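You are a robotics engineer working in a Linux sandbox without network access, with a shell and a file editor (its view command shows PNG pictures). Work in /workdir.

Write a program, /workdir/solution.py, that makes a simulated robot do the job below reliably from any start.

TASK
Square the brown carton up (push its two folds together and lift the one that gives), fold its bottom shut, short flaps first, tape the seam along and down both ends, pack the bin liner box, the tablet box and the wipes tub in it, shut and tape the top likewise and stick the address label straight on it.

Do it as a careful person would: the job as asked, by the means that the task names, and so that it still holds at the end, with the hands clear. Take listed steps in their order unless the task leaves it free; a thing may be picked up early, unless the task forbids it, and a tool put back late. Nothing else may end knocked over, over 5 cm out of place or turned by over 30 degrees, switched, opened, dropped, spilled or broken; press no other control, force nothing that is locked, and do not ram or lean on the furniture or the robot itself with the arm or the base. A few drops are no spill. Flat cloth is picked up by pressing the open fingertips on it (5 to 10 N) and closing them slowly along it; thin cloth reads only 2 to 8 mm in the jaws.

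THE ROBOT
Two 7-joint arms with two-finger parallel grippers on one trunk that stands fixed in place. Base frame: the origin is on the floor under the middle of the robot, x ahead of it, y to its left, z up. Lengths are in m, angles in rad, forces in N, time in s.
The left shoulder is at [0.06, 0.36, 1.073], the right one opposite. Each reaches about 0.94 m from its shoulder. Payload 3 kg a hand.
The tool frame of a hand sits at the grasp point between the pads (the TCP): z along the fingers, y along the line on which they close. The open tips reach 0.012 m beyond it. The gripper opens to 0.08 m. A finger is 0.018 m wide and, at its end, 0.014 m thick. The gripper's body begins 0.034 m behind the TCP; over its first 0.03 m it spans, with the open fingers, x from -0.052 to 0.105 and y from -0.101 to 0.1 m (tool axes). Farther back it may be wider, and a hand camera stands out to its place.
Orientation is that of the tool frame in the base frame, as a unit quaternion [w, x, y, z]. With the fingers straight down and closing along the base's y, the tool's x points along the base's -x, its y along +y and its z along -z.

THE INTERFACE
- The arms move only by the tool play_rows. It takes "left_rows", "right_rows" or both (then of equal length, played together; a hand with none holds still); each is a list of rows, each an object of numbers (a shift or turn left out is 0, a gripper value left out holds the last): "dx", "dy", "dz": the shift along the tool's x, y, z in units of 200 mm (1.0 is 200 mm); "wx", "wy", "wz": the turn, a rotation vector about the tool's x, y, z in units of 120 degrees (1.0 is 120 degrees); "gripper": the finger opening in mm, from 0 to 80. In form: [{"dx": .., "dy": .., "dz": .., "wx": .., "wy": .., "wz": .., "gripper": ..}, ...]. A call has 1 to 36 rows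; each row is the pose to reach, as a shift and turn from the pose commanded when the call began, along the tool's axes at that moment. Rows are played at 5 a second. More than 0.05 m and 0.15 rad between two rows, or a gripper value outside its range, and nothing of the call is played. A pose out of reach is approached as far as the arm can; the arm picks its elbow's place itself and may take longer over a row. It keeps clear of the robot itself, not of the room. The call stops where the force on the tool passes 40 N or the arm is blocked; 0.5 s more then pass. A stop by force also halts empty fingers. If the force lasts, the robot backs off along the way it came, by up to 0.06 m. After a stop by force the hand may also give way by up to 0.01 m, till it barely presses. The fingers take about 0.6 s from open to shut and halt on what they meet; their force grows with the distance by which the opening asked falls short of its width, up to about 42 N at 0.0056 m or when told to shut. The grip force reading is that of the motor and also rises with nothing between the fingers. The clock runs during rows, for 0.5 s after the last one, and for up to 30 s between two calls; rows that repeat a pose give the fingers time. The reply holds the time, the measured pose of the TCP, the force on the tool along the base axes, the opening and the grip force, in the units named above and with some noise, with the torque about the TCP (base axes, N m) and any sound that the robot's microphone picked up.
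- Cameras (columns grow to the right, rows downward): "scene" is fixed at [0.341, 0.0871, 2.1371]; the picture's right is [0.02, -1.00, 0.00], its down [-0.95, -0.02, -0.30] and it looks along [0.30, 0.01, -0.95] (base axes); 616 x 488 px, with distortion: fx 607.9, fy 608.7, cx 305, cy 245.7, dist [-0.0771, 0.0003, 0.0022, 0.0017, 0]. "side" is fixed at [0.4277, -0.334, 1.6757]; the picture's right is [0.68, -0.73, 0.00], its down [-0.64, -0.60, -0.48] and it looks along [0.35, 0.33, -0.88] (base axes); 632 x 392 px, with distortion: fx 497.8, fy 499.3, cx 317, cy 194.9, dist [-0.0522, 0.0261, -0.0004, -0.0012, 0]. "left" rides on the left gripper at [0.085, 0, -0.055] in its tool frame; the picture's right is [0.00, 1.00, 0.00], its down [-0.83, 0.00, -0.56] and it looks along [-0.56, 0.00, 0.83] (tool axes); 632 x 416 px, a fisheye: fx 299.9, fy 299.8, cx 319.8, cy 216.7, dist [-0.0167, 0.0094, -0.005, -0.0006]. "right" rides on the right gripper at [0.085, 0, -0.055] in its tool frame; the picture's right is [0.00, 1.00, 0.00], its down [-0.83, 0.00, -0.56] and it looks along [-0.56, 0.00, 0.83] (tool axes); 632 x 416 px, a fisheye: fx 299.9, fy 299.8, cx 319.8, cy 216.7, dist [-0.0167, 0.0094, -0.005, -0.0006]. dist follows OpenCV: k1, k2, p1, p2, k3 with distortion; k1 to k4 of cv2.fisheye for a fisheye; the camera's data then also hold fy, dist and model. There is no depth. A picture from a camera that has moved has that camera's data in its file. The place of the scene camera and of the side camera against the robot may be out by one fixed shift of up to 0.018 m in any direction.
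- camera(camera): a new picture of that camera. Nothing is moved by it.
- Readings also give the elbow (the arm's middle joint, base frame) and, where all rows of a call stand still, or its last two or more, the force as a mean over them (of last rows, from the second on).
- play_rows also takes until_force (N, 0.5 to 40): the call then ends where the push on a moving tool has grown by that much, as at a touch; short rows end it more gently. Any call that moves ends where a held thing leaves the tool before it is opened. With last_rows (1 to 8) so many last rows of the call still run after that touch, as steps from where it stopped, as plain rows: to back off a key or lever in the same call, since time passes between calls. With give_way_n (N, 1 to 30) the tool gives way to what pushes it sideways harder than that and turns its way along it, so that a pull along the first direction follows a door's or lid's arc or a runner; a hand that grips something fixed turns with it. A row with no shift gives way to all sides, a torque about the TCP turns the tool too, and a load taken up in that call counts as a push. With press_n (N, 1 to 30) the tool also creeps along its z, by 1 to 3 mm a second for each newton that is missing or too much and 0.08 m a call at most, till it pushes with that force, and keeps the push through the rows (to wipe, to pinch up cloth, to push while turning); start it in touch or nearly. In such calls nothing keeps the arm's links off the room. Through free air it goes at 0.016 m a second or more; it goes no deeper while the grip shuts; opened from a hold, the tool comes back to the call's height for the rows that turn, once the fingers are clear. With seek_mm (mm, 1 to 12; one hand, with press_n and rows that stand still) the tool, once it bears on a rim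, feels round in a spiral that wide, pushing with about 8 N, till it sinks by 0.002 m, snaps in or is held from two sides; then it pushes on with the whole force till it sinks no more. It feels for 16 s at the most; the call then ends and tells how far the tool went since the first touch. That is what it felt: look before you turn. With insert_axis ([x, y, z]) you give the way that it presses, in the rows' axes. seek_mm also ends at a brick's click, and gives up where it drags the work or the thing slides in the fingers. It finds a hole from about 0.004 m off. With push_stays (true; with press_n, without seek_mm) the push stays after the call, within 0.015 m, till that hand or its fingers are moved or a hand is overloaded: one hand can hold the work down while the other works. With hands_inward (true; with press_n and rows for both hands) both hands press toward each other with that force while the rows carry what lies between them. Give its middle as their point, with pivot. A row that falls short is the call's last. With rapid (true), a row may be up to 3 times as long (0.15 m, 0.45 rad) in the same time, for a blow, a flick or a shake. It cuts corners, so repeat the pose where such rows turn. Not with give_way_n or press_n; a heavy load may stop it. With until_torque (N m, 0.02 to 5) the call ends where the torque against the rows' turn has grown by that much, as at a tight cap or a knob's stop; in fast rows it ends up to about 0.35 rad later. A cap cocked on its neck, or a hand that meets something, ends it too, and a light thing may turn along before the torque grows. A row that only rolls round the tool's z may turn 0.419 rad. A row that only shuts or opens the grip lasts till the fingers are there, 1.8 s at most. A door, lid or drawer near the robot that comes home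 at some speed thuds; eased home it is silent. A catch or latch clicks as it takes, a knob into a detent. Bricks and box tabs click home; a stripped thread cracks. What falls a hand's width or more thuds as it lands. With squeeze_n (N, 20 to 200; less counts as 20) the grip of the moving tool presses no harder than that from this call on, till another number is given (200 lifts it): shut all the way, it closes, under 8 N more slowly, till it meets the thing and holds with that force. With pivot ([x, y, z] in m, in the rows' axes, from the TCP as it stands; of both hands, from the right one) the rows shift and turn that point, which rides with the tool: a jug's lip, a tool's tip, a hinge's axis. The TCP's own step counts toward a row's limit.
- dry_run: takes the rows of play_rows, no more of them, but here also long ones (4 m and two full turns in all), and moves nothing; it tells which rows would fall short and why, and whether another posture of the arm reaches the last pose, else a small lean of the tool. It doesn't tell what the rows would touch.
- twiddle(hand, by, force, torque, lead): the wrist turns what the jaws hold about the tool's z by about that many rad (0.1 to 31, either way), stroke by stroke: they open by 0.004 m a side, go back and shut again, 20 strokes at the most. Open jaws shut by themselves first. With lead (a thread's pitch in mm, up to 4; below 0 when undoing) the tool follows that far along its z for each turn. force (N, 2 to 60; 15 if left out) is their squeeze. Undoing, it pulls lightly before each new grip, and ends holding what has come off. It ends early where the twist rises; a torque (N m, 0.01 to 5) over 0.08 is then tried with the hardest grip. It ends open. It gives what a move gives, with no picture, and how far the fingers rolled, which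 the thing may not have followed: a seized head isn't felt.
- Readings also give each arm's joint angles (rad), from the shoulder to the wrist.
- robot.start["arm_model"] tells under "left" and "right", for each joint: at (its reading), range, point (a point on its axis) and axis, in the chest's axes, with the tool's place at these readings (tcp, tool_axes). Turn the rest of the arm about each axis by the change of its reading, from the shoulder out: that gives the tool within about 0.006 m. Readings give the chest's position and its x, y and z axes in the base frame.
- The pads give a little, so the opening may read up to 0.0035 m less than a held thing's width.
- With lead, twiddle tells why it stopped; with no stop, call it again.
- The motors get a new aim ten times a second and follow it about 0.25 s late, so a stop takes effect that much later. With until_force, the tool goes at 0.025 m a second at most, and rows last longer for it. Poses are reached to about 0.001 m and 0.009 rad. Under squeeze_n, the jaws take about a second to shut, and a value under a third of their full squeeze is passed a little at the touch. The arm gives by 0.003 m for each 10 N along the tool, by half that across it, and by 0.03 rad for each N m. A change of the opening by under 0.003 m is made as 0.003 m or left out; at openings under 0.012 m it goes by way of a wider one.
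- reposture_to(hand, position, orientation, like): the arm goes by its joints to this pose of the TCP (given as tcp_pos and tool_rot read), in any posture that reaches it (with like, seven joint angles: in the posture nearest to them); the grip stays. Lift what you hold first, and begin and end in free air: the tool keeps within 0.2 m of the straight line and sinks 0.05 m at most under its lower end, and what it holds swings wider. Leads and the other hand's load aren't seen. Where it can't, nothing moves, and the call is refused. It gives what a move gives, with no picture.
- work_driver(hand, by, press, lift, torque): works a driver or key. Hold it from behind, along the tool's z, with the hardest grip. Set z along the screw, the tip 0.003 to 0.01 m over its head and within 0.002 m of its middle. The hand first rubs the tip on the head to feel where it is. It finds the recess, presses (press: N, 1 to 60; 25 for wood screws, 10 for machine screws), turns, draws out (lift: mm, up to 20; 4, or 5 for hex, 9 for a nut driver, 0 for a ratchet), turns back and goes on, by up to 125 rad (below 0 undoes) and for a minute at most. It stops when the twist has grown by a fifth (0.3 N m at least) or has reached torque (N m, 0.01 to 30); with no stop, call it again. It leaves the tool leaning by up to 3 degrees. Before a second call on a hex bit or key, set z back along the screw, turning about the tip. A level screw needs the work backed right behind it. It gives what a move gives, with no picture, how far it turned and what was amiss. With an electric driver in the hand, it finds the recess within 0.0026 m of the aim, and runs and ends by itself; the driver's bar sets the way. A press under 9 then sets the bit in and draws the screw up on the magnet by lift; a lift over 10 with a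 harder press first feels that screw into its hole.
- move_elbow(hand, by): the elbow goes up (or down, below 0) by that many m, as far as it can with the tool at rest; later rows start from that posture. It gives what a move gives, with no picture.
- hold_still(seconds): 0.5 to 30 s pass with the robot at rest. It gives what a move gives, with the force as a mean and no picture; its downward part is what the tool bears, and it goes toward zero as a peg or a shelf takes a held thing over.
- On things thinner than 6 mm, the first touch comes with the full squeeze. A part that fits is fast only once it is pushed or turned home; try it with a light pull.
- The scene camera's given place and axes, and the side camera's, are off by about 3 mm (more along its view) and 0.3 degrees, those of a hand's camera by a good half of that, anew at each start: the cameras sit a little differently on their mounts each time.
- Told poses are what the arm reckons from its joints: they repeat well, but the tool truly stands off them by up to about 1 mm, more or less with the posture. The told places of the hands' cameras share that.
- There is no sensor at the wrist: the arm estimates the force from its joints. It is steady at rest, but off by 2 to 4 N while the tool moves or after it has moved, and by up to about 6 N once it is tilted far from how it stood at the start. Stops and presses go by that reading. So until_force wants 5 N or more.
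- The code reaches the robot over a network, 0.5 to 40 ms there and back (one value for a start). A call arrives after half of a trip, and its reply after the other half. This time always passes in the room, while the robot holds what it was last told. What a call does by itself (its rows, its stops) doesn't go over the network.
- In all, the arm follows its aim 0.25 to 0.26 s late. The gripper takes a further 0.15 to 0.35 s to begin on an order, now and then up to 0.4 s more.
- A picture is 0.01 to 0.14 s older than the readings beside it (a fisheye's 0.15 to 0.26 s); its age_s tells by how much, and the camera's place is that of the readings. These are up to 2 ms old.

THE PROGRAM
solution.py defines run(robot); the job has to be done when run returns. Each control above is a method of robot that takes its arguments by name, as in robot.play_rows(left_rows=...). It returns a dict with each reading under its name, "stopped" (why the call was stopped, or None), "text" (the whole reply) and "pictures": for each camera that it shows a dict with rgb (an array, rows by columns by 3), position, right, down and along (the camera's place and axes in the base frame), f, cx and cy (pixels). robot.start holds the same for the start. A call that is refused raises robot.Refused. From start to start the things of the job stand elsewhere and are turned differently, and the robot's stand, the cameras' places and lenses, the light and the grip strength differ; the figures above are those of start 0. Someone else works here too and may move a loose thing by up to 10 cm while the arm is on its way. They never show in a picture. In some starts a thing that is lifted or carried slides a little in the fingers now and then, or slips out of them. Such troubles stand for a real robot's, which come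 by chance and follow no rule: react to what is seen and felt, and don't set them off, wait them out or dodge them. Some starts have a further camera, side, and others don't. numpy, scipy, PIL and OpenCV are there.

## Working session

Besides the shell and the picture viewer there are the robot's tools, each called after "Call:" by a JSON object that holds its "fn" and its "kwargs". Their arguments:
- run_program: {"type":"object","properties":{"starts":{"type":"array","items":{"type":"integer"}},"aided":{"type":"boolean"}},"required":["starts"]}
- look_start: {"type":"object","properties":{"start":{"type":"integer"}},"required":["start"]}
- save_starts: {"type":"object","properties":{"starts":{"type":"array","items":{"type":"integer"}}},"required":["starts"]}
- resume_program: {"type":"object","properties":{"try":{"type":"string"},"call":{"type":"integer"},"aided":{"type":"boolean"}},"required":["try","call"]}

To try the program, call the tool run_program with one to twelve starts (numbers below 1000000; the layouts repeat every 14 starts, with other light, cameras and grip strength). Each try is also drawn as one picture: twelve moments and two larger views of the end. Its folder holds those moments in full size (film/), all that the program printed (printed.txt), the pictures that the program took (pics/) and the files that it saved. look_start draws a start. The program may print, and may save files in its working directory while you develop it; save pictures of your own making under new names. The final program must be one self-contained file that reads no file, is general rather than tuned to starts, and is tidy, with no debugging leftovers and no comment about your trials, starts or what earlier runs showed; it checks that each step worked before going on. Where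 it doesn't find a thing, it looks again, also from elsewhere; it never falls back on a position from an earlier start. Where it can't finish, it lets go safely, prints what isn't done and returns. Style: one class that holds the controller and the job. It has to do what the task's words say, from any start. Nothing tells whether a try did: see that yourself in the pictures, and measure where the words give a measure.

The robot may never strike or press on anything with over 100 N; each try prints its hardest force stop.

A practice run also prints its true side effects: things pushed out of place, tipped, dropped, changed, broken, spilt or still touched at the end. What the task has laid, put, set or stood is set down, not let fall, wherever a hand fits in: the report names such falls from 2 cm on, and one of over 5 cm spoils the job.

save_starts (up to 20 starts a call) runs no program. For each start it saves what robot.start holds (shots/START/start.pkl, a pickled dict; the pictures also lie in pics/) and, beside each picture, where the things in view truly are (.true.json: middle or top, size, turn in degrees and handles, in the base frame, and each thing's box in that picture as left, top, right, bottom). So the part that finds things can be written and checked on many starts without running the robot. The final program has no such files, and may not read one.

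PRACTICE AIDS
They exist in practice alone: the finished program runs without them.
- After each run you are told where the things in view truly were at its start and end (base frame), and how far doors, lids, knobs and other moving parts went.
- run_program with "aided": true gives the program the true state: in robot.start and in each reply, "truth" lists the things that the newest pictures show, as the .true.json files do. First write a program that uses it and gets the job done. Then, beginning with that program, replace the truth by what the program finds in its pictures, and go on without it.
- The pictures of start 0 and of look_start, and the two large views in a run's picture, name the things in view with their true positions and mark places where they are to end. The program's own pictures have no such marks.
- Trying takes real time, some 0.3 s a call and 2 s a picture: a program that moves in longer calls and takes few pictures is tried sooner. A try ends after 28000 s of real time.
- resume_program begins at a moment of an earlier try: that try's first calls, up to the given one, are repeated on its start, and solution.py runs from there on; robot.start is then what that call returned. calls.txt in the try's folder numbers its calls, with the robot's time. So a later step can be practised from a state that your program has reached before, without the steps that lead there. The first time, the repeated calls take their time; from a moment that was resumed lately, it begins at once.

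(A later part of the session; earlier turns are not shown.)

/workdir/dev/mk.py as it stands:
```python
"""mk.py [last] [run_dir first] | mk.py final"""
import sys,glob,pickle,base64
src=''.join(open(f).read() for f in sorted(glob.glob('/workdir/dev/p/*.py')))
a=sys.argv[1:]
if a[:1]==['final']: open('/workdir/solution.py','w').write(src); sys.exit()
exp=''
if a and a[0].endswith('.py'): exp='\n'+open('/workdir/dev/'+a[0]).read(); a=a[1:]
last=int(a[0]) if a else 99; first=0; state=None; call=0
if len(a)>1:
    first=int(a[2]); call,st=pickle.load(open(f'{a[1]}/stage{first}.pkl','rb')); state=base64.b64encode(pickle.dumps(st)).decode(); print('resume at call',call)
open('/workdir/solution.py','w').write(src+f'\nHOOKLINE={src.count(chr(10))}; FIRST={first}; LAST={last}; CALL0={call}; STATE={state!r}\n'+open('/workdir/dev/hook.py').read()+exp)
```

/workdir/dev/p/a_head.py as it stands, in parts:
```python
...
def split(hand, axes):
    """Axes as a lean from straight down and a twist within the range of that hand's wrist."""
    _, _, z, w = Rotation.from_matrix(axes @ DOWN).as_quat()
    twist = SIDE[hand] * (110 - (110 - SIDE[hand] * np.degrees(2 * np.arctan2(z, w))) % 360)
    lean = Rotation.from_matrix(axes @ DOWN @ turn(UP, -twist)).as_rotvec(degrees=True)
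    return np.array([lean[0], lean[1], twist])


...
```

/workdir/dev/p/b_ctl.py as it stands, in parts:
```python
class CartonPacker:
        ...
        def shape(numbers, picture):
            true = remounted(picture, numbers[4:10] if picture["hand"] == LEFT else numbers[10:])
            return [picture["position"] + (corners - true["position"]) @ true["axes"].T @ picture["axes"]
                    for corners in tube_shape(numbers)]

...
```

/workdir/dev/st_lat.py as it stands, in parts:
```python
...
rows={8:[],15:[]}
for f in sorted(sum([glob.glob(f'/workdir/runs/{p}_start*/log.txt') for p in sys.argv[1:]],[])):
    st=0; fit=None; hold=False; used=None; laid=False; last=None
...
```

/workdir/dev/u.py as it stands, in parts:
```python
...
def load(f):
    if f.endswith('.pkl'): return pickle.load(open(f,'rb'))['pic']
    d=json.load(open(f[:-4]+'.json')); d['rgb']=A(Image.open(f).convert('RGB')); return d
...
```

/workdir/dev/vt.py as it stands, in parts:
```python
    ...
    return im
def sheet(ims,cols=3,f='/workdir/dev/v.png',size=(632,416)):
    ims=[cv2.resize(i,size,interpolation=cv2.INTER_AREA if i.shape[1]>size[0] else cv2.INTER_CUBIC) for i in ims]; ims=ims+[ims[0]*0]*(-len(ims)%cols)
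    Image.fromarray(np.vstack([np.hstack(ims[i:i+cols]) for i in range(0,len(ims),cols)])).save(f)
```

```bash
cd /workdir/dev; cat ../runs/085_start97/pics/420_right.json | cut -c1-600; ls ../runs/085_start97/pics | grep png | tr '\n' ' '
```

```text
{"position": [0.66, -0.3218, 1.0437], "right": [-1.0, 0.0018, 0.0029], "down": [0.0033, 0.6534, 0.757], "along": [-0.0005, 0.757, -0.6534], "f": 299.9, "cx": 319.8, "cy": 216.7, "fy": 299.8, "dist": [-0.0167, 0.0094, -0.005, -0.0006], "model": "fisheye", "age_s": 0.211}
000_left.png 000_right.png 000_scene.png 000_side.png 002_left.png 003_right.png 006_left.png 007_right.png 009_left.png 010_right.png 013_left.png 015_right.png 018_left.png 031_left.png 044_left.png 045_right.png 047_left.png 048_right.png 056_left.png 057_right.png 079_left.png 080_right.png 082_left.png 083_right.png 091_left.png 092_right.png 102_left.png 103_right.png 105_left.png 106_right.png 108_left.png 109_right.png 117_left.png 118_right.png 120_left.png 121_right.png 124_left.png 125_right.png 133_left.png 134_right.png 141_left.png 142_right.png 144_left.png 145_right.png 161_left.png 162_right.png 164_left.png 165_right.png 172_left.png 173_right.png 175_right.png 181_right.png 198_right.png 201_left.png 202_right.png 206_right.png 208_right.png 211_left.png 212_right.png 225_left.png 226_right.png 229_left.png 230_right.png 232_left.png 233_right.png 240_left.png 241_right.png 243_left.png 244_right.png 246_left.png 247_right.png 250_left.png 253_left.png 265_left.png 267_left.png 271_left.png 282_left.png 284_left.png 288_left.png 299_left.png 303_left.png 304_right.png 311_left.png 312_right.png 318_left.png 319_right.png 321_left.png 322_right.png 336_left.png 337_right.png 340_left.png 341_right.png 348_left.png 349_right.png 351_right.png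 356_right.png 372_right.png 375_left.png 376_right.png 380_right.png 382_right.png 385_left.png 386_right.png 389_left.png 404_left.png 405_right.png 407_left.png 408_right.png 419_left.png 420_right.png 
```

```bash
cd /workdir/dev; cat > fin.py <<'E'
"""fin.py RUNPREFIX starts... : contact sheet of the tape checks and the label in unaided runs"""
import sys,glob,json,cv2,numpy as np
rows=[]
for d in sys.argv[1:]:
    d='/workdir/runs/'+d
    fs=sorted(glob.glob(d+'/pics/*.png'))
    js=[json.load(open(f[:-4]+'.json')) for f in fs]
    near=[i for i,(f,j) in enumerate(zip(fs,js)) if i>3 and f.endswith('right.png') and j['position'][0]<0.455 and j['position'][1]>-0.2 and fs[i+1].endswith('right.png') and js[i+1]['position'][0]>0.78]
    bot=[i for i in near if js[i]['position'][2]>1.05]; top=[i for i in near if js[i]['position'][2]<=1.05]
    print(d[-12:],len(bot),len(top),len(fs))
    t=[]
    def crop(i,box):
        im=cv2.imread(fs[i])[box[1]:box[3],box[0]:box[2]]; return cv2.resize(im,(250,200),interpolation=cv2.INTER_AREA)
    for g in (bot,top):
        if g: t+=[crop(g[-1],(130,30,480,310)),crop(g[-1]+1,(130,30,480,310))]
        else: t+=[np.zeros((200,250,3),np.uint8)]*2
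    last=sorted(glob.glob(d+'/film/*.png'))[-1]; im=cv2.imread(last); h,w=im.shape[:2]
    t.append(cv2.resize(im[int(h*.3):int(h*.8),int(w*.3):int(w*.8)],(250,200),interpolation=cv2.INTER_AREA))
    r=np.hstack(t); cv2.putText(r,d.split('start')[-1],(4,18),0,0.6,(0,0,255),2); rows.append(r)
cv2.imwrite('/workdir/dev/v.png',np.vstack(rows))
E
python3 fin.py 085_start{97,98,99,100,101,102,103}
```

```text
/085_start97 1 1 110
/085_start98 1 1 109
/085_start99 1 1 112
085_start100 1 1 119
085_start101 1 1 109
085_start102 1 1 115
085_start103 1 1 124
```

View /workdir/dev/v.png

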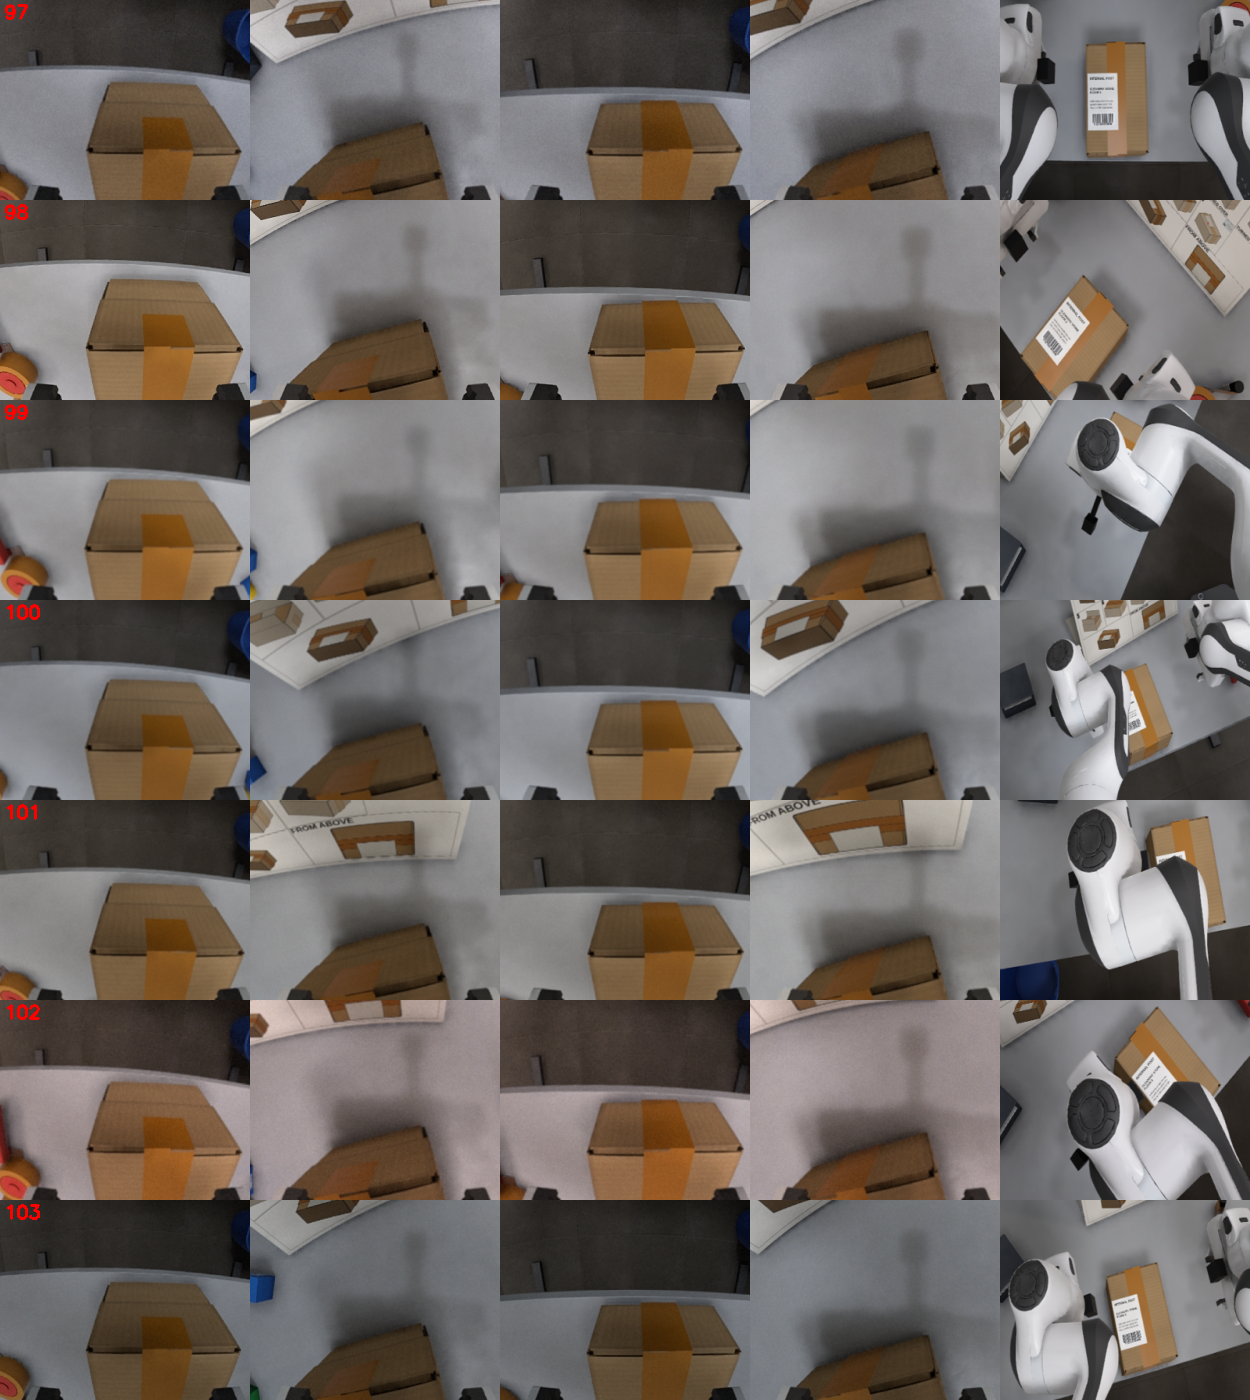

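```bash
cd /workdir/dev; for d in ../runs/07[0-9]_* ../runs/08[0-4]_*; do [ -f $d/log.txt ] && grep -B1 "left the tool" $d/log.txt | grep -v ">>" | grep -v "^--" | sed -E "s/^/$(basename $d) /; s/ q\[[^]]*\]//g; s/ T\[[^]]*\]//; s/ F\[[^]]*\]//g; s/ +/ /g" | cut -c1-130; done | tail -40; cat hook.py | head -70
```

```text
076_start63 !!! TROUBLE the arm was stopped: stopped in row 6 (left hand): the held thing left the tool; the commanded pose is now
076_start63 !!! TROUBLE the arm was stopped: stopped in row 5 (left hand): the held thing left the tool; the commanded pose is now
076_start64 299 t744 take_gun:1225<lay_strip:1264 |l [566 -34 869] w34.8 g2 |r [773 -377 810] w0.0 g21 T[0.11 0.35 0.15]
076_start64 !!! TROUBLE the arm was stopped: stopped in row 6 (right hand): the held thing left the tool; the commanded pose is no
076_start64 354 t869 put_gun_back:1234<lay_strip:1289 |l [640 23 870] w0.0 g21 |r [756 -379 809] w0.0 g20 T[-0.02 0.01 0.07]
076_start64 !!! TROUBLE the arm was stopped: stopped in row 30 (right hand): the held thing left the tool; the commanded pose is n
076_start67 130 t332 take_gun:1225<lay_strip:1264 |l [572 -94 944] w33.1 g0 |r [730 -395 810] w0.0 g17 T[0.17 0.01 -0.03]
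076_start67 !!! TROUBLE the arm was stopped: stopped in row 10 (right hand): the held thing left the tool; the commanded pose is n
076_start68 149 t369 run_roller:1240<lay_strip:1280 |l [646 0 945] w0.0 g19 |r [688 -51 1117] w0.0 g19 T[0.97 0.01 0.19]
076_start68 !!! TROUBLE the arm was stopped: stopped in row 11 (right hand): the held thing left the tool; the commanded pose is n
076_start70 !!! TROUBLE the arm was stopped: stopped in row 14 (left hand): the held thing left the tool; the commanded pose is no
079_start75 141 t348 take_gun:1239<lay_strip:1278 |l [577 -57 944] w34.0 g0 |r [737 -402 809] w0.0 g33 T[0.04 0.13 -0.02]
079_start75 !!! TROUBLE the arm was stopped: stopped in row 14 (right hand): the held thing left the tool; the commanded pose is n
079_start75 257 t604 pick:760<pack:813 |l [695 294 909] w32.9 g0
079_start75 !!! TROUBLE the arm was stopped: stopped in row 5 (left hand): the held thing left the tool; the commanded pose is now
079_start77 251 t603 pick:760<pack:813 |l [602 440 882] w24.1 g0
079_start77 !!! TROUBLE the arm was stopped: stopped in row 5 (left hand): the held thing left the tool; the commanded pose is now
080_start80 161 t401 put_gun_back:1248<lay_strip:1303 |l [649 15 943] w0.0 g18 |r [742 -406 809] w0.0 g19 T[0.18 -0.23 -0.10]
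080_start80 !!! TROUBLE the arm was stopped: stopped in row 33 (right hand): the held thing left the tool; the commanded pose is n
080_start80 345 t831 take_gun:1239<lay_strip:1278 |l [567 -48 870] w33.5 g0 |r [740 -405 810] w0.0 g19 T[0.14 -0.18 0.07]
080_start80 !!! TROUBLE the arm was stopped: stopped in row 9 (right hand): the held thing left the tool; the commanded pose is no
080_start83 150 t374 take_gun:1239<lay_strip:1278 |l [573 -68 944] w32.6 g0 |r [740 -381 843] w0.0 g20 T[0.03 0.28 0.10]
080_start83 !!! TROUBLE the arm was stopped: stopped in row 17 (right hand): the held thing left the tool; the commanded pose is n
080_start83 265 t632 pick:760<pack:813 |l [753 441 906] w0.0 g19
080_start83 !!! TROUBLE the arm was stopped: stopped in row 5 (left hand): the held thing left the tool; the commanded pose is now
080_start83 !!! TROUBLE the arm was stopped: stopped in row 19 (left hand): the held thing left the tool; the commanded pose is no
080_start83 !!! TROUBLE the arm was stopped: stopped in row 11 (left hand): the held thing left the tool; the commanded pose is no
080_start84 295 t739 take_gun:1239<lay_strip:1278 |l [569 -58 869] w33.6 g0 |r [728 -395 809] w0.0 g23 T[0.08 0.08 0.13]
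080_start84 !!! TROUBLE the arm was stopped: stopped in row 9 (right hand): the held thing left the tool; the commanded pose is no
080_start87 209 t514 pick:760<pack:813 |l [675 431 908] w32.3 g0
080_start87 !!! TROUBLE the arm was stopped: stopped in row 5 (left hand): the held thing left the tool; the commanded pose is now
080_start87 !!! TROUBLE the arm was stopped: stopped in row 10 (left hand): the held thing left the tool; the commanded pose is no
080_start87 !!! TROUBLE the arm was stopped: stopped in row 4 (left hand): the held thing left the tool; the commanded pose is now
084_start92 19 t34 pick:760<move_aside:788 |l [616 254 944] w40.5 g0
084_start92 !!! TROUBLE the arm was stopped: stopped in row 5 (left hand): the held thing left the tool; the commanded pose is now
084_start92 243 t588 pick:760<pack:813 |l [711 445 911] w27.9 g0
084_start92 !!! TROUBLE the arm was stopped: stopped in row 5 (left hand): the held thing left the tool; the commanded pose is now
084_start96 140 t347 take_gun:1242<lay_strip:1281 |l [569 -66 944] w34.7 g1 |r [744 -386 810] w0.0 g18 T[0.12 -0.12 0.00]
084_start96 !!! TROUBLE the arm was stopped: stopped in row 13 (right hand): the held thing left the tool; the commanded pose is n
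084_start96 !!! TROUBLE the arm was stopped: stopped in row 4 (left hand): the held thing left the tool; the commanded pose is now


# ---------------- dev hook ----------------
import pickle, base64, sys as _sys, traceback
np.set_printoptions(precision=4, suppress=True, linewidth=220)
_log = open('log.txt', 'w', buffering=1)
def L(*a): print(*a, file=_log)
def _f(v, n=0): return '[' + ' '.join(f'{x:.{n}f}' for x in v) + ']'
def _who():
    fr = _sys._getframe(1); names = []
    while fr:
        n = fr.f_code.co_name
        if fr.f_lineno < HOOKLINE and n not in ('play', 'play_both', 'nudge', 'settle', 'work', 'run', '<listcomp>', '<lambda>', '<dictcomp>', 'picture', 'pictures_from') and fr.f_globals is globals(): names.append(f'{n}:{fr.f_lineno}')
        fr = fr.f_back
    return '<'.join(names[:2])
class Spy:
    def __init__(s, robot):
        s.r = robot; s.start = robot.start; s.Refused = robot.Refused; s.n = CALL0; s.T = {}; s.fresh = {}; s.last = dict(robot.start); s.job = None
    def __getattr__(s, name):
        fn = getattr(s.r, name)
        def call(**kw):
            s.n += 1
            try: r = fn(**kw)
            except s.Refused as e:
                L(s.n, name, _who(), 'REFUSED', e); raise
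            t = r.get('truth'); t = (t['things'] if isinstance(t, dict) else t) or []
            if name == 'camera':
                s.T.update({x['name']: x for x in t}); s.fresh.update({x['name']: s.n for x in t})
                pc = dict(r['pictures'][kw['camera']]); rgb = pc.pop('rgb')
                pickle.dump(dict(pic=pc, png=cv2.imencode('.png', rgb)[1], truth=t, mount=s.job.mounts.get(kw['camera']), carton=s.job.carton, top=s.job.top, places=s.job.places), open(f"c{s.n:03d}_{kw['camera']}.pkl", 'wb'))
                L(s.n, 'pic', kw['camera'], _who())
                return r
            s.last.update(r)
            hs = [h for h in SIDE if h + "_rows" in kw or kw.get("hand") == h or (h == LEFT and "lay_strip" in _who() and "rip" in r["text"])] or list(SIDE)
            o = f"{s.n} t{r.get('time', 0):.0f} {_who()} {'' if name == 'play_rows' else name}"
            for h in hs:
                if h + '_tcp_pos' in r: o += f" |{h[0]} {_f(np.array(r[h + '_tcp_pos']) * 1000)} F{_f(r[h + '_force'], 1)} w{r[h + '_gripper_width'] * 1000:.1f} g{r[h + '_grip_force']:.0f} T{_f(r[h + '_ft_torque'], 2)} q{_f(r[h + '_joint angles'], 1)}"
            L(o)
            for l in r['text'].split('\n'):
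                if l and not l.startswith(('left_', 'right_', 'time', 'chest', 'truth', 'left joints', 'right joints', 'stops so far', 'taken')): L('     >>', l[:200])
            return r
        return call
class Dev(CartonPacker):
    def truth_carton(s):
        T = {n: t for n, t in s.robot.T.items() if s.robot.fresh[n] > s.robot.n - 3 and n.startswith('brown')}
        c = T.get('brown carton'); o = ''
        if c: o += f"front {c['centre']} yaw {c['yaw']} tilt {c['tilt']} "
        if 'brown carton inside' in T: o += f"inside {T['brown carton inside']['top']} "
        return o + ' '.join(f"{n.split()[2][0]}{n.split()[3][0].upper()}={t['now']}" for n, t in sorted(T.items(), key=lambda x: x[0].split()[::-1]) if 'now' in t and abs(t['now']) > 1)
    def match_carton(s, *a):
        r = super().match_carton(*a); L('   FIT', None if r[0] is None else (_f(r[0][:2] * 1000, 1), _f(r[0][2:], 1)), f'sc {r[1]:.2f}'); L('   TRUE', s.truth_carton()); return r
    def calibrate(s, *a):
        r = super().calibrate(*a); L('   CAL', r, s.carton, [_f(m * [1, 1, 1, 1e3, 1e3, 1e3], 2) for m in s.mounts.values()]); return r
    def check_hold(s):
        try: super().check_hold()
        finally: L('   HOLD', _f(s.hold * [1e3, 1e3, 1], 1), f'sc {LASTSCORE[0]:.2f}')
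    def taped(s, p, line):
        r = super().taped(p, line); L('   TAPED', r, _f([np.median(sample(p, line + s.left * o)[1:].prod(0)) for o in (-.038, -.011, .011, .038)], 2)); return r
    def is_packed(s, n):
        r = super().is_packed(n); L('   PACKED', n, r); return r
    def find_label(s):
        try: r = super().find_label()
        finally: L(f'   LABEL sc {LASTSCORE[0]:.2f}', s.robot.T.get('address label'))
        L('   LABEL at', _f((spot(r) - spot(s.carton)) @ turn(UP, s.carton[2]) * 1000, 1), f'{r[2] - s.carton[2]:.1f}'); return r
    def slot_shade(s, p, yaw):
        r = super().slot_shade(p, yaw); L(f'   slot {yaw:.0f} {r:.2f}'); return r
    def spot_thing(s, name, picture):
        r = super().spot_thing(name, picture); t = s.robot.T.get('red tape gun' if name == GUN else name); o = f'   SPOT {name} {r} {s.places.get(name)} sc {LASTSCORE[0]:.2f}'
        if t and name in s.places:
            c = t['handles'][0] if name == GUN else t['centre']; p = s.places[name]
```

```bash
cd /workdir/dev; python3 mk.py
```

```text
(no output)
```

Call:
{"fn": "run_program", "kwargs": {"starts": [104,105,106,107,108,109,110,111,112,113,114,115], "aided": true}}

```text
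start 104: the program ran to its end; ended at 907 s after 374 calls; force stops 0; side effects: none; picture: runs/086_start104/film.png
truly, at the start (base frame, m): brown carton middle [0.646, 0.101, 0.752], turned -79.0 degrees; bin liner box middle [0.702, 0.341, 0.772], turned 162.0 degrees; brown carton inside top [0.603, 0.092, 0.828], turned -79.0 degrees; tablet box middle [0.812, 0.156, 0.775], turned -143.0 degrees; wipes tub middle [0.591, 0.268, 0.785], turned -71.0 degrees; address label middle [0.831, 0.295, 0.825], turned -81.0 degrees; brown carton back wall middle [0.674, -0.047, 0.761], turned to 178.0 degrees (shut 90.0, open 0.0); brown carton back bottom flap middle [0.587, -0.063, 0.761], turned to 0.0 degrees (shut 90.0, open 0.0); brown carton right wall middle [0.681, -0.081, 0.754], turned to 2.0 degrees (shut 90.0, open 0.0); brown carton right bottom flap middle [0.597, -0.097, 0.754], turned to -0.0 degrees (shut 90.0, open 0.0); brown carton back top flap middle [0.762, -0.03, 0.761], turned to 0.0 degrees (shut 90.0, open 0.0); brown carton right top flap middle [0.764, -0.065, 0.754], turned to -0.0 degrees (shut 90.0, open 0.0); brown carton front bottom flap middle [0.559, 0.084, 0.752], turned to 0.0 degrees (shut 90.0, open 0.0); brown carton left wall middle [0.64, 0.135, 0.758], turned to 2.0 degrees (shut 90.0, open 0.0); brown carton left bottom flap middle [0.556, 0.119, 0.758], turned to 0.0 degrees (shut 90.0, open 0.0); brown carton front top flap middle [0.734, 0.117, 0.752], turned to 0.0 degrees (shut 90.0, open 0.0)
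truly, at the end (base frame, m): brown carton middle [0.663, -0.124, 0.802], turned -178.0 degrees; bin liner box middle [0.597, -0.059, 0.78], turned 92.0 degrees; brown carton inside top [0.66, -0.047, 0.758], turned -178.0 degrees; tablet box middle [0.673, -0.074, 0.778], turned -88.0 degrees; wipes tub middle [0.657, -0.003, 0.789], turned 22.0 degrees; address label middle [0.651, -0.009, 0.855], turned -88.0 degrees; brown carton back top flap middle [0.658, -0.008, 0.853], turned to 90.2 degrees (shut 90.0, open 0.0); brown carton front top flap middle [0.662, -0.086, 0.853], turned to 90.2 degrees (shut 90.0, open 0.0); brown carton back wall middle [0.657, 0.03, 0.802], turned to 90.4 degrees (shut 90.0, open 0.0); brown carton right top flap middle [0.586, -0.049, 0.849], turned to 89.9 degrees (shut 90.0, open 0.0); brown carton left top flap middle [0.734, -0.045, 0.849], turned to 89.9 degrees (shut 90.0, open 0.0); brown carton right wall middle [0.548, -0.05, 0.802], turned to 89.6 degrees (shut 90.0, open 0.0); brown carton left wall middle [0.772, -0.043, 0.802], turned to 89.6 degrees (shut 90.0, open 0.0); brown carton back bottom flap middle [0.658, -0.008, 0.752], turned to 90.0 degrees (shut 90.0, open 0.0); brown carton front bottom flap middle [0.662, -0.086, 0.752], turned to 90.0 degrees (shut 90.0, open 0.0); brown carton left bottom flap middle [0.734, -0.045, 0.755], turned to 89.7 degrees (shut 90.0, open 0.0)
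truly, parts that move: brown carton back wall turns from 90 (shut) to 0 (open) degrees: 178 at the start, 45.3 to 178 on the way, 90.4 at the end; brown carton back bottom flap turns from 90 (shut) to 0 (open) degrees: 0 at the start, -74.2 to 90.3 on the way, 90 at the end; brown carton right wall turns from 90 (shut) to 0 (open) degrees: 2 at the start, 2 to 134.7 on the way, 89.6 at the end; brown carton right bottom flap turns from 90 (shut) to 0 (open) degrees: -0 at the start, -0 to 108.1 on the way, 89.7 at the end; brown carton back top flap turns from 90 (shut) to 0 (open) degrees: 0 at the start, -73.9 to 90.3 on the way, 90.2 at the end; brown carton right top flap turns from 90 (shut) to 0 (open) degrees: -0 at the start, -0.4 to 108.3 on the way, 89.9 at the end; brown carton front bottom flap turns from 90 (shut) to 0 (open) degrees: 0 at the start, -74.8 to 90.3 on the way, 90 at the end; brown carton left wall turns from 90 (shut) to 0 (open) degrees: 2 at the start, 2 to 134.7 on the way, 89.6 at the end
The carton is packed, taped and labelled.

start 105: the program ran to its end; ended at 942 s after 388 calls; force stops 0; side effects: none; picture: runs/086_start105/film.png
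truly, at the start (base frame, m): brown carton middle [0.722, 0.032, 0.752], turned -96.0 degrees; bin liner box middle [0.742, 0.263, 0.772], turned -175.0 degrees; brown carton inside top [0.678, 0.037, 0.828], turned -96.0 degrees; tablet box middle [0.892, 0.251, 0.775], turned 127.0 degrees; wipes tub middle [0.637, 0.224, 0.785], turned 139.0 degrees; address label middle [0.775, 0.393, 0.825], turned -63.0 degrees; brown carton back bottom flap middle [0.617, -0.107, 0.761], turned to 0.0 degrees (shut 90.0, open 0.0); brown carton right bottom flap middle [0.618, -0.143, 0.754], turned to -0.0 degrees (shut 90.0, open 0.0); brown carton front bottom flap middle [0.634, 0.042, 0.752], turned to 0.0 degrees (shut 90.0, open 0.0); brown carton left bottom flap middle [0.641, 0.076, 0.758], turned to 0.0 degrees (shut 90.0, open 0.0); brown carton back wall middle [0.706, -0.117, 0.761], turned to 178.0 degrees (shut 90.0, open 0.0); brown carton left wall middle [0.726, 0.067, 0.758], turned to 2.0 degrees (shut 90.0, open 0.0); brown carton back top flap middle [0.794, -0.127, 0.761], turned to 0.0 degrees (shut 90.0, open 0.0); label feeder middle [0.798, 0.405, 0.787], turned -63.0 degrees
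truly, at the end (base frame, m): brown carton middle [0.666, -0.122, 0.802], turned -178.0 degrees; bin liner box middle [0.6, -0.058, 0.78], turned 91.0 degrees; brown carton inside top [0.664, -0.046, 0.758], turned -178.0 degrees; tablet box middle [0.673, -0.072, 0.778], turned -89.0 degrees; wipes tub middle [0.658, -0.004, 0.789], turned -129.0 degrees; address label middle [0.653, -0.009, 0.855], turned -88.0 degrees; brown carton front top flap middle [0.665, -0.084, 0.853], turned to 90.2 degrees (shut 90.0, open 0.0); brown carton back top flap middle [0.661, -0.007, 0.853], turned to 90.2 degrees (shut 90.0, open 0.0); brown carton back wall middle [0.66, 0.031, 0.802], turned to 90.5 degrees (shut 90.0, open 0.0); brown carton right top flap middle [0.589, -0.048, 0.849], turned to 89.9 degrees (shut 90.0, open 0.0); brown carton left top flap middle [0.737, -0.043, 0.849], turned to 89.9 degrees (shut 90.0, open 0.0); brown carton right wall middle [0.551, -0.049, 0.802], turned to 89.5 degrees (shut 90.0, open 0.0); brown carton left wall middle [0.775, -0.042, 0.802], turned to 89.5 degrees (shut 90.0, open 0.0); brown carton front bottom flap middle [0.665, -0.084, 0.752], turned to 90.0 degrees (shut 90.0, open 0.0); brown carton back bottom flap middle [0.661, -0.007, 0.752], turned to 90.0 degrees (shut 90.0, open 0.0); brown carton left bottom flap middle [0.737, -0.043, 0.755], turned to 89.7 degrees (shut 90.0, open 0.0)
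truly, parts that move: brown carton back bottom flap turns from 90 (shut) to 0 (open) degrees: 0 at the start, -74.5 to 90.3 on the way, 90 at the end; brown carton right bottom flap turns from 90 (shut) to 0 (open) degrees: -0 at the start, -0 to 107.5 on the way, 89.7 at the end; brown carton front bottom flap turns from 90 (shut) to 0 (open) degrees: 0 at the start, -74.4 to 90.3 on the way, 90 at the end; brown carton left bottom flap turns from 90 (shut) to 0 (open) degrees: 0 at the start, 0 to 107.6 on the way, 89.7 at the end; brown carton back wall turns from 90 (shut) to 0 (open) degrees: 178 at the start, 45.5 to 178 on the way, 90.5 at the end; brown carton left wall turns from 90 (shut) to 0 (open) degrees: 2 at the start, 2 to 134.5 on the way, 89.5 at the end; brown carton back top flap turns from 90 (shut) to 0 (open) degrees: 0 at the start, -74.1 to 90.3 on the way, 90.2 at the end; brown carton left top flap turns from 90 (shut) to 0 (open) degrees: 0 at the start, 0 to 107.5 on the way, 89.9 at the end
The carton is packed, taped and labelled.

start 106: the program ran to its end; ended at 991 s after 404 calls; force stops 0; side effects: none; picture: runs/086_start106/film.png
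truly, at the start (base frame, m): brown carton middle [0.653, 0.034, 0.752], turned -91.0 degrees; bin liner box middle [0.627, 0.339, 0.772], turned -10.0 degrees; brown carton inside top [0.608, 0.035, 0.828], turned -91.0 degrees; tablet box middle [0.71, 0.444, 0.775], turned -8.0 degrees; wipes tub middle [0.618, 0.255, 0.785], turned -163.0 degrees; address label middle [0.791, 0.294, 0.825], turned -88.0 degrees; brown carton back wall middle [0.65, -0.115, 0.761], turned to 178.0 degrees (shut 90.0, open 0.0); brown carton right wall middle [0.65, -0.151, 0.754], turned to 2.0 degrees (shut 90.0, open 0.0); brown carton back bottom flap middle [0.562, -0.114, 0.761], turned to 0.0 degrees (shut 90.0, open 0.0); brown carton back top flap middle [0.739, -0.117, 0.761], turned to 0.0 degrees (shut 90.0, open 0.0); brown carton front bottom flap middle [0.564, 0.036, 0.752], turned to 0.0 degrees (shut 90.0, open 0.0); brown carton front top flap middle [0.741, 0.033, 0.752], turned to 0.0 degrees (shut 90.0, open 0.0); brown carton left wall middle [0.653, 0.07, 0.758], turned to 2.0 degrees (shut 90.0, open 0.0); brown carton left bottom flap middle [0.568, 0.071, 0.758], turned to 0.0 degrees (shut 90.0, open 0.0); brown carton left top flap middle [0.738, 0.068, 0.758], turned to 0.0 degrees (shut 90.0, open 0.0); red tape gun middle [0.822, -0.368, 0.779], turned -13.0 degrees
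truly, at the end (base frame, m): brown carton middle [0.665, -0.115, 0.802], turned -178.0 degrees; bin liner box middle [0.6, -0.052, 0.78], turned -89.0 degrees; brown carton inside top [0.663, -0.039, 0.758], turned -178.0 degrees; tablet box middle [0.673, -0.067, 0.778], turned -88.0 degrees; wipes tub middle [0.66, 0.004, 0.789], turned -133.0 degrees; address label middle [0.654, -0.001, 0.855], turned -88.0 degrees; brown carton back top flap middle [0.66, 0.0, 0.853], turned to 90.2 degrees (shut 90.0, open 0.0); brown carton front top flap middle [0.664, -0.077, 0.853], turned to 90.2 degrees (shut 90.0, open 0.0); brown carton back wall middle [0.659, 0.038, 0.802], turned to 90.7 degrees (shut 90.0, open 0.0); brown carton left top flap middle [0.736, -0.037, 0.849], turned to 89.9 degrees (shut 90.0, open 0.0); brown carton right top flap middle [0.588, -0.04, 0.849], turned to 89.9 degrees (shut 90.0, open 0.0); brown carton left wall middle [0.774, -0.035, 0.802], turned to 89.3 degrees (shut 90.0, open 0.0); brown carton back bottom flap middle [0.66, 0.0, 0.752], turned to 90.0 degrees (shut 90.0, open 0.0); brown carton right wall middle [0.55, -0.042, 0.802], turned to 89.3 degrees (shut 90.0, open 0.0); brown carton front bottom flap middle [0.664, -0.077, 0.752], turned to 90.0 degrees (shut 90.0, open 0.0); brown carton left bottom flap middle [0.736, -0.037, 0.755], turned to 89.7 degrees (shut 90.0, open 0.0)
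truly, parts that move: brown carton back wall turns from 90 (shut) to 0 (open) degrees: 178 at the start, 45.7 to 178 on the way, 90.7 at the end; brown carton right wall turns from 90 (shut) to 0 (open) degrees: 2 at the start, 2 to 134.3 on the way, 89.3 at the end; brown carton back bottom flap turns from 90 (shut) to 0 (open) degrees: 0 at the start, -74.7 to 90.3 on the way, 90 at the end; brown carton back top flap turns from 90 (shut) to 0 (open) degrees: 0 at the start, -73.9 to 90.3 on the way, 90.2 at the end; brown carton front bottom flap turns from 90 (shut) to 0 (open) degrees: 0 at the start, -74 to 90.3 on the way, 90 at the end; brown carton front top flap turns from 90 (shut) to 0 (open) degrees: 0 at the start, -74.6 to 90.3 on the way, 90.2 at the end; brown carton left wall turns from 90 (shut) to 0 (open) degrees: 2 at the start, 2 to 134.3 on the way, 89.3 at the end; brown carton left bottom flap turns from 90 (shut) to 0 (open) degrees: 0 at the start, 0 to 106.6 on the way, 89.7 at the end
trouble in taping the bottom : the arm was stopped: stopped in row 22 (right hand): the held thing left the tool; the commanded pose is now t
The carton is packed, taped and labelled.

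start 107: the program ran to its end; ended at 1050 s after 447 calls; force stops 0; side effects: none; picture: runs/086_start107/film.png
truly, at the start (base frame, m): brown carton middle [0.732, -0.021, 0.752], turned -92.0 degrees; bin liner box middle [0.76, 0.286, 0.772], turned -50.0 degrees; brown carton inside top [0.688, -0.019, 0.828], turned -92.0 degrees; tablet box middle [0.76, 0.159, 0.775], turned 72.0 degrees; wipes tub middle [0.586, 0.172, 0.785], turned -101.0 degrees; address label middle [0.935, 0.221, 0.825], turned -111.0 degrees; brown carton back bottom flap middle [0.637, -0.167, 0.761], turned to 0.0 degrees (shut 90.0, open 0.0); brown carton back wall middle [0.726, -0.171, 0.761], turned to 178.0 degrees (shut 90.0, open 0.0); brown carton front bottom flap middle [0.644, -0.017, 0.752], turned to 0.0 degrees (shut 90.0, open 0.0); brown carton left bottom flap middle [0.649, 0.017, 0.758], turned to 0.0 degrees (shut 90.0, open 0.0); brown carton left wall middle [0.734, 0.014, 0.758], turned to 2.0 degrees (shut 90.0, open 0.0); brown carton back top flap middle [0.815, -0.175, 0.761], turned to 0.0 degrees (shut 90.0, open 0.0); brown carton front top flap middle [0.821, -0.025, 0.752], turned to 0.0 degrees (shut 90.0, open 0.0); brown carton left top flap middle [0.819, 0.01, 0.758], turned to 0.0 degrees (shut 90.0, open 0.0)
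truly, at the end (base frame, m): brown carton middle [0.667, -0.134, 0.802], turned -179.0 degrees; bin liner box middle [0.602, -0.071, 0.78], turned 91.0 degrees; brown carton inside top [0.666, -0.058, 0.758], turned -179.0 degrees; tablet box middle [0.675, -0.087, 0.778], turned 91.0 degrees; wipes tub middle [0.66, -0.016, 0.789], turned -8.0 degrees; address label middle [0.656, -0.021, 0.855], turned -89.0 degrees; brown carton back top flap middle [0.663, -0.019, 0.853], turned to 90.2 degrees (shut 90.0, open 0.0); brown carton front top flap middle [0.666, -0.096, 0.853], turned to 90.2 degrees (shut 90.0, open 0.0); brown carton back wall middle [0.663, 0.019, 0.802], turned to 90.7 degrees (shut 90.0, open 0.0); brown carton right top flap middle [0.591, -0.058, 0.849], turned to 89.9 degrees (shut 90.0, open 0.0); brown carton left top flap middle [0.738, -0.057, 0.849], turned to 89.9 degrees (shut 90.0, open 0.0); brown carton back bottom flap middle [0.663, -0.019, 0.752], turned to 90.0 degrees (shut 90.0, open 0.0); brown carton left wall middle [0.777, -0.056, 0.802], turned to 89.3 degrees (shut 90.0, open 0.0); brown carton right wall middle [0.553, -0.059, 0.802], turned to 89.3 degrees (shut 90.0, open 0.0); brown carton front bottom flap middle [0.666, -0.096, 0.752], turned to 90.0 degrees (shut 90.0, open 0.0); brown carton left bottom flap middle [0.738, -0.057, 0.755], turned to 89.7 degrees (shut 90.0, open 0.0)
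truly, parts that move: brown carton back bottom flap turns from 90 (shut) to 0 (open) degrees: 0 at the start, -73.9 to 90.3 on the way, 90 at the end; brown carton back wall turns from 90 (shut) to 0 (open) degrees: 178 at the start, 45.8 to 178 on the way, 90.7 at the end; brown carton front bottom flap turns from 90 (shut) to 0 (open) degrees: 0 at the start, -74.2 to 90.3 on the way, 90 at the end; brown carton left bottom flap turns from 90 (shut) to 0 (open) degrees: 0 at the start, 0 to 107.3 on the way, 89.7 at the end; brown carton left wall turns from 90 (shut) to 0 (open) degrees: 2 at the start, 2 to 134.2 on the way, 89.3 at the end; brown carton back top flap turns from 90 (shut) to 0 (open) degrees: 0 at the start, -74.5 to 90.3 on the way, 90.2 at the end; brown carton front top flap turns from 90 (shut) to 0 (open) degrees: 0 at the start, -74.5 to 90.3 on the way, 90.2 at the end; brown carton left top flap turns from 90 (shut) to 0 (open) degrees: 0 at the start, 0 to 107.2 on the way, 89.9 at the end
trouble in taping the bottom : the arm was stopped: stopped in row 21 (right hand): the held thing left the tool; the commanded pose is now t
trouble in packing the goods : the arm was stopped: stopped in row 5 (left hand): the held thing left the tool; the commanded pose is now the
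The carton is packed, taped and labelled.

start 108: the program ran to its end; ended at 922 s after 386 calls; force stops 0; side effects: none; picture: runs/086_start108/film.png
truly, at the start (base frame, m): brown carton middle [0.668, -0.026, 0.752], turned -93.0 degrees; bin liner box middle [0.742, 0.334, 0.772], turned -53.0 degrees; brown carton inside top [0.623, -0.024, 0.828], turned -93.0 degrees; tablet box middle [0.717, 0.171, 0.775], turned -47.0 degrees; wipes tub middle [0.622, 0.192, 0.785], turned -139.0 degrees; address label middle [0.851, 0.253, 0.825], turned -91.0 degrees; brown carton back bottom flap middle [0.571, -0.171, 0.761], turned to 0.0 degrees (shut 90.0, open 0.0); brown carton back wall middle [0.66, -0.176, 0.761], turned to 178.0 degrees (shut 90.0, open 0.0); brown carton back top flap middle [0.748, -0.181, 0.761], turned to 0.0 degrees (shut 90.0, open 0.0); brown carton front bottom flap middle [0.579, -0.022, 0.752], turned to 0.0 degrees (shut 90.0, open 0.0); brown carton left bottom flap middle [0.585, 0.013, 0.758], turned to 0.0 degrees (shut 90.0, open 0.0); brown carton left wall middle [0.67, 0.009, 0.758], turned to 2.0 degrees (shut 90.0, open 0.0); brown carton front top flap middle [0.756, -0.031, 0.752], turned to 0.0 degrees (shut 90.0, open 0.0); brown carton left top flap middle [0.754, 0.004, 0.758], turned to 0.0 degrees (shut 90.0, open 0.0); red tape gun middle [0.778, -0.41, 0.779], turned -1.0 degrees; label feeder middle [0.877, 0.253, 0.787], turned -91.0 degrees
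truly, at the end (base frame, m): brown carton middle [0.665, -0.13, 0.802], turned -178.0 degrees; bin liner box middle [0.598, -0.065, 0.78], turned 91.0 degrees; brown carton inside top [0.663, -0.053, 0.758], turned -178.0 degrees; tablet box middle [0.672, -0.08, 0.778], turned 92.0 degrees; wipes tub middle [0.66, -0.01, 0.789], turned -47.0 degrees; address label middle [0.655, -0.017, 0.855], turned -87.0 degrees; brown carton back top flap middle [0.659, -0.014, 0.853], turned to 90.2 degrees (shut 90.0, open 0.0); brown carton front top flap middle [0.664, -0.092, 0.853], turned to 90.2 degrees (shut 90.0, open 0.0); brown carton back wall middle [0.658, 0.024, 0.802], turned to 91.0 degrees (shut 90.0, open 0.0); brown carton right top flap middle [0.588, -0.055, 0.849], turned to 89.9 degrees (shut 90.0, open 0.0); brown carton left top flap middle [0.735, -0.051, 0.849], turned to 89.9 degrees (shut 90.0, open 0.0); brown carton right wall middle [0.55, -0.056, 0.802], turned to 89.0 degrees (shut 90.0, open 0.0); brown carton left wall middle [0.773, -0.049, 0.802], turned to 89.0 degrees (shut 90.0, open 0.0); brown carton back bottom flap middle [0.659, -0.014, 0.752], turned to 90.0 degrees (shut 90.0, open 0.0); brown carton front bottom flap middle [0.664, -0.092, 0.752], turned to 90.0 degrees (shut 90.0, open 0.0); brown carton left bottom flap middle [0.735, -0.051, 0.755], turned to 89.7 degrees (shut 90.0, open 0.0)
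truly, parts that move: brown carton back bottom flap turns from 90 (shut) to 0 (open) degrees: 0 at the start, -75.1 to 90.3 on the way, 90 at the end; brown carton back wall turns from 90 (shut) to 0 (open) degrees: 178 at the start, 46 to 178 on the way, 91 at the end; brown carton back top flap turns from 90 (shut) to 0 (open) degrees: 0 at the start, -74.4 to 90.3 on the way, 90.2 at the end; brown carton front bottom flap turns from 90 (shut) to 0 (open) degrees: 0 at the start, -74.7 to 90.3 on the way, 90 at the end; brown carton left bottom flap turns from 90 (shut) to 0 (open) degrees: 0 at the start, 0 to 107.1 on the way, 89.7 at the end; brown carton left wall turns from 90 (shut) to 0 (open) degrees: 2 at the start, 2 to 134 on the way, 89 at the end; brown carton front top flap turns from 90 (shut) to 0 (open) degrees: 0 at the start, -73.1 to 90.3 on the way, 90.2 at the end; brown carton left top flap turns from 90 (shut) to 0 (open) degrees: 0 at the start, 0 to 106.8 on the way, 89.9 at the end
The carton is packed, taped and labelled.

start 109: the program ran to its end; ended at 860 s after 354 calls; force stops 0; side effects: none; picture: runs/086_start109/film.png
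truly, at the start (base frame, m): brown carton middle [0.683, 0.018, 0.752], turned -90.0 degrees; bin liner box middle [0.695, 0.217, 0.772], turned -25.0 degrees; brown carton inside top [0.639, 0.019, 0.828], turned -90.0 degrees; tablet box middle [0.757, 0.425, 0.775], turned -90.0 degrees; wipes tub middle [0.592, 0.198, 0.785], turned 127.0 degrees; address label middle [0.875, 0.31, 0.825], turned -90.0 degrees; brown carton back bottom flap middle [0.594, -0.131, 0.761], turned to 0.0 degrees (shut 90.0, open 0.0); brown carton right bottom flap middle [0.597, -0.166, 0.754], turned to -0.0 degrees (shut 90.0, open 0.0); brown carton back wall middle [0.683, -0.131, 0.761], turned to 178.0 degrees (shut 90.0, open 0.0); brown carton right wall middle [0.682, -0.167, 0.754], turned to 2.0 degrees (shut 90.0, open 0.0); brown carton front bottom flap middle [0.595, 0.019, 0.752], turned to 0.0 degrees (shut 90.0, open 0.0); brown carton left bottom flap middle [0.599, 0.054, 0.758], turned to 0.0 degrees (shut 90.0, open 0.0); brown carton back top flap middle [0.771, -0.132, 0.761], turned to 0.0 degrees (shut 90.0, open 0.0); brown carton right top flap middle [0.767, -0.167, 0.754], turned to -0.0 degrees (shut 90.0, open 0.0); brown carton left wall middle [0.684, 0.054, 0.758], turned to 2.0 degrees (shut 90.0, open 0.0)
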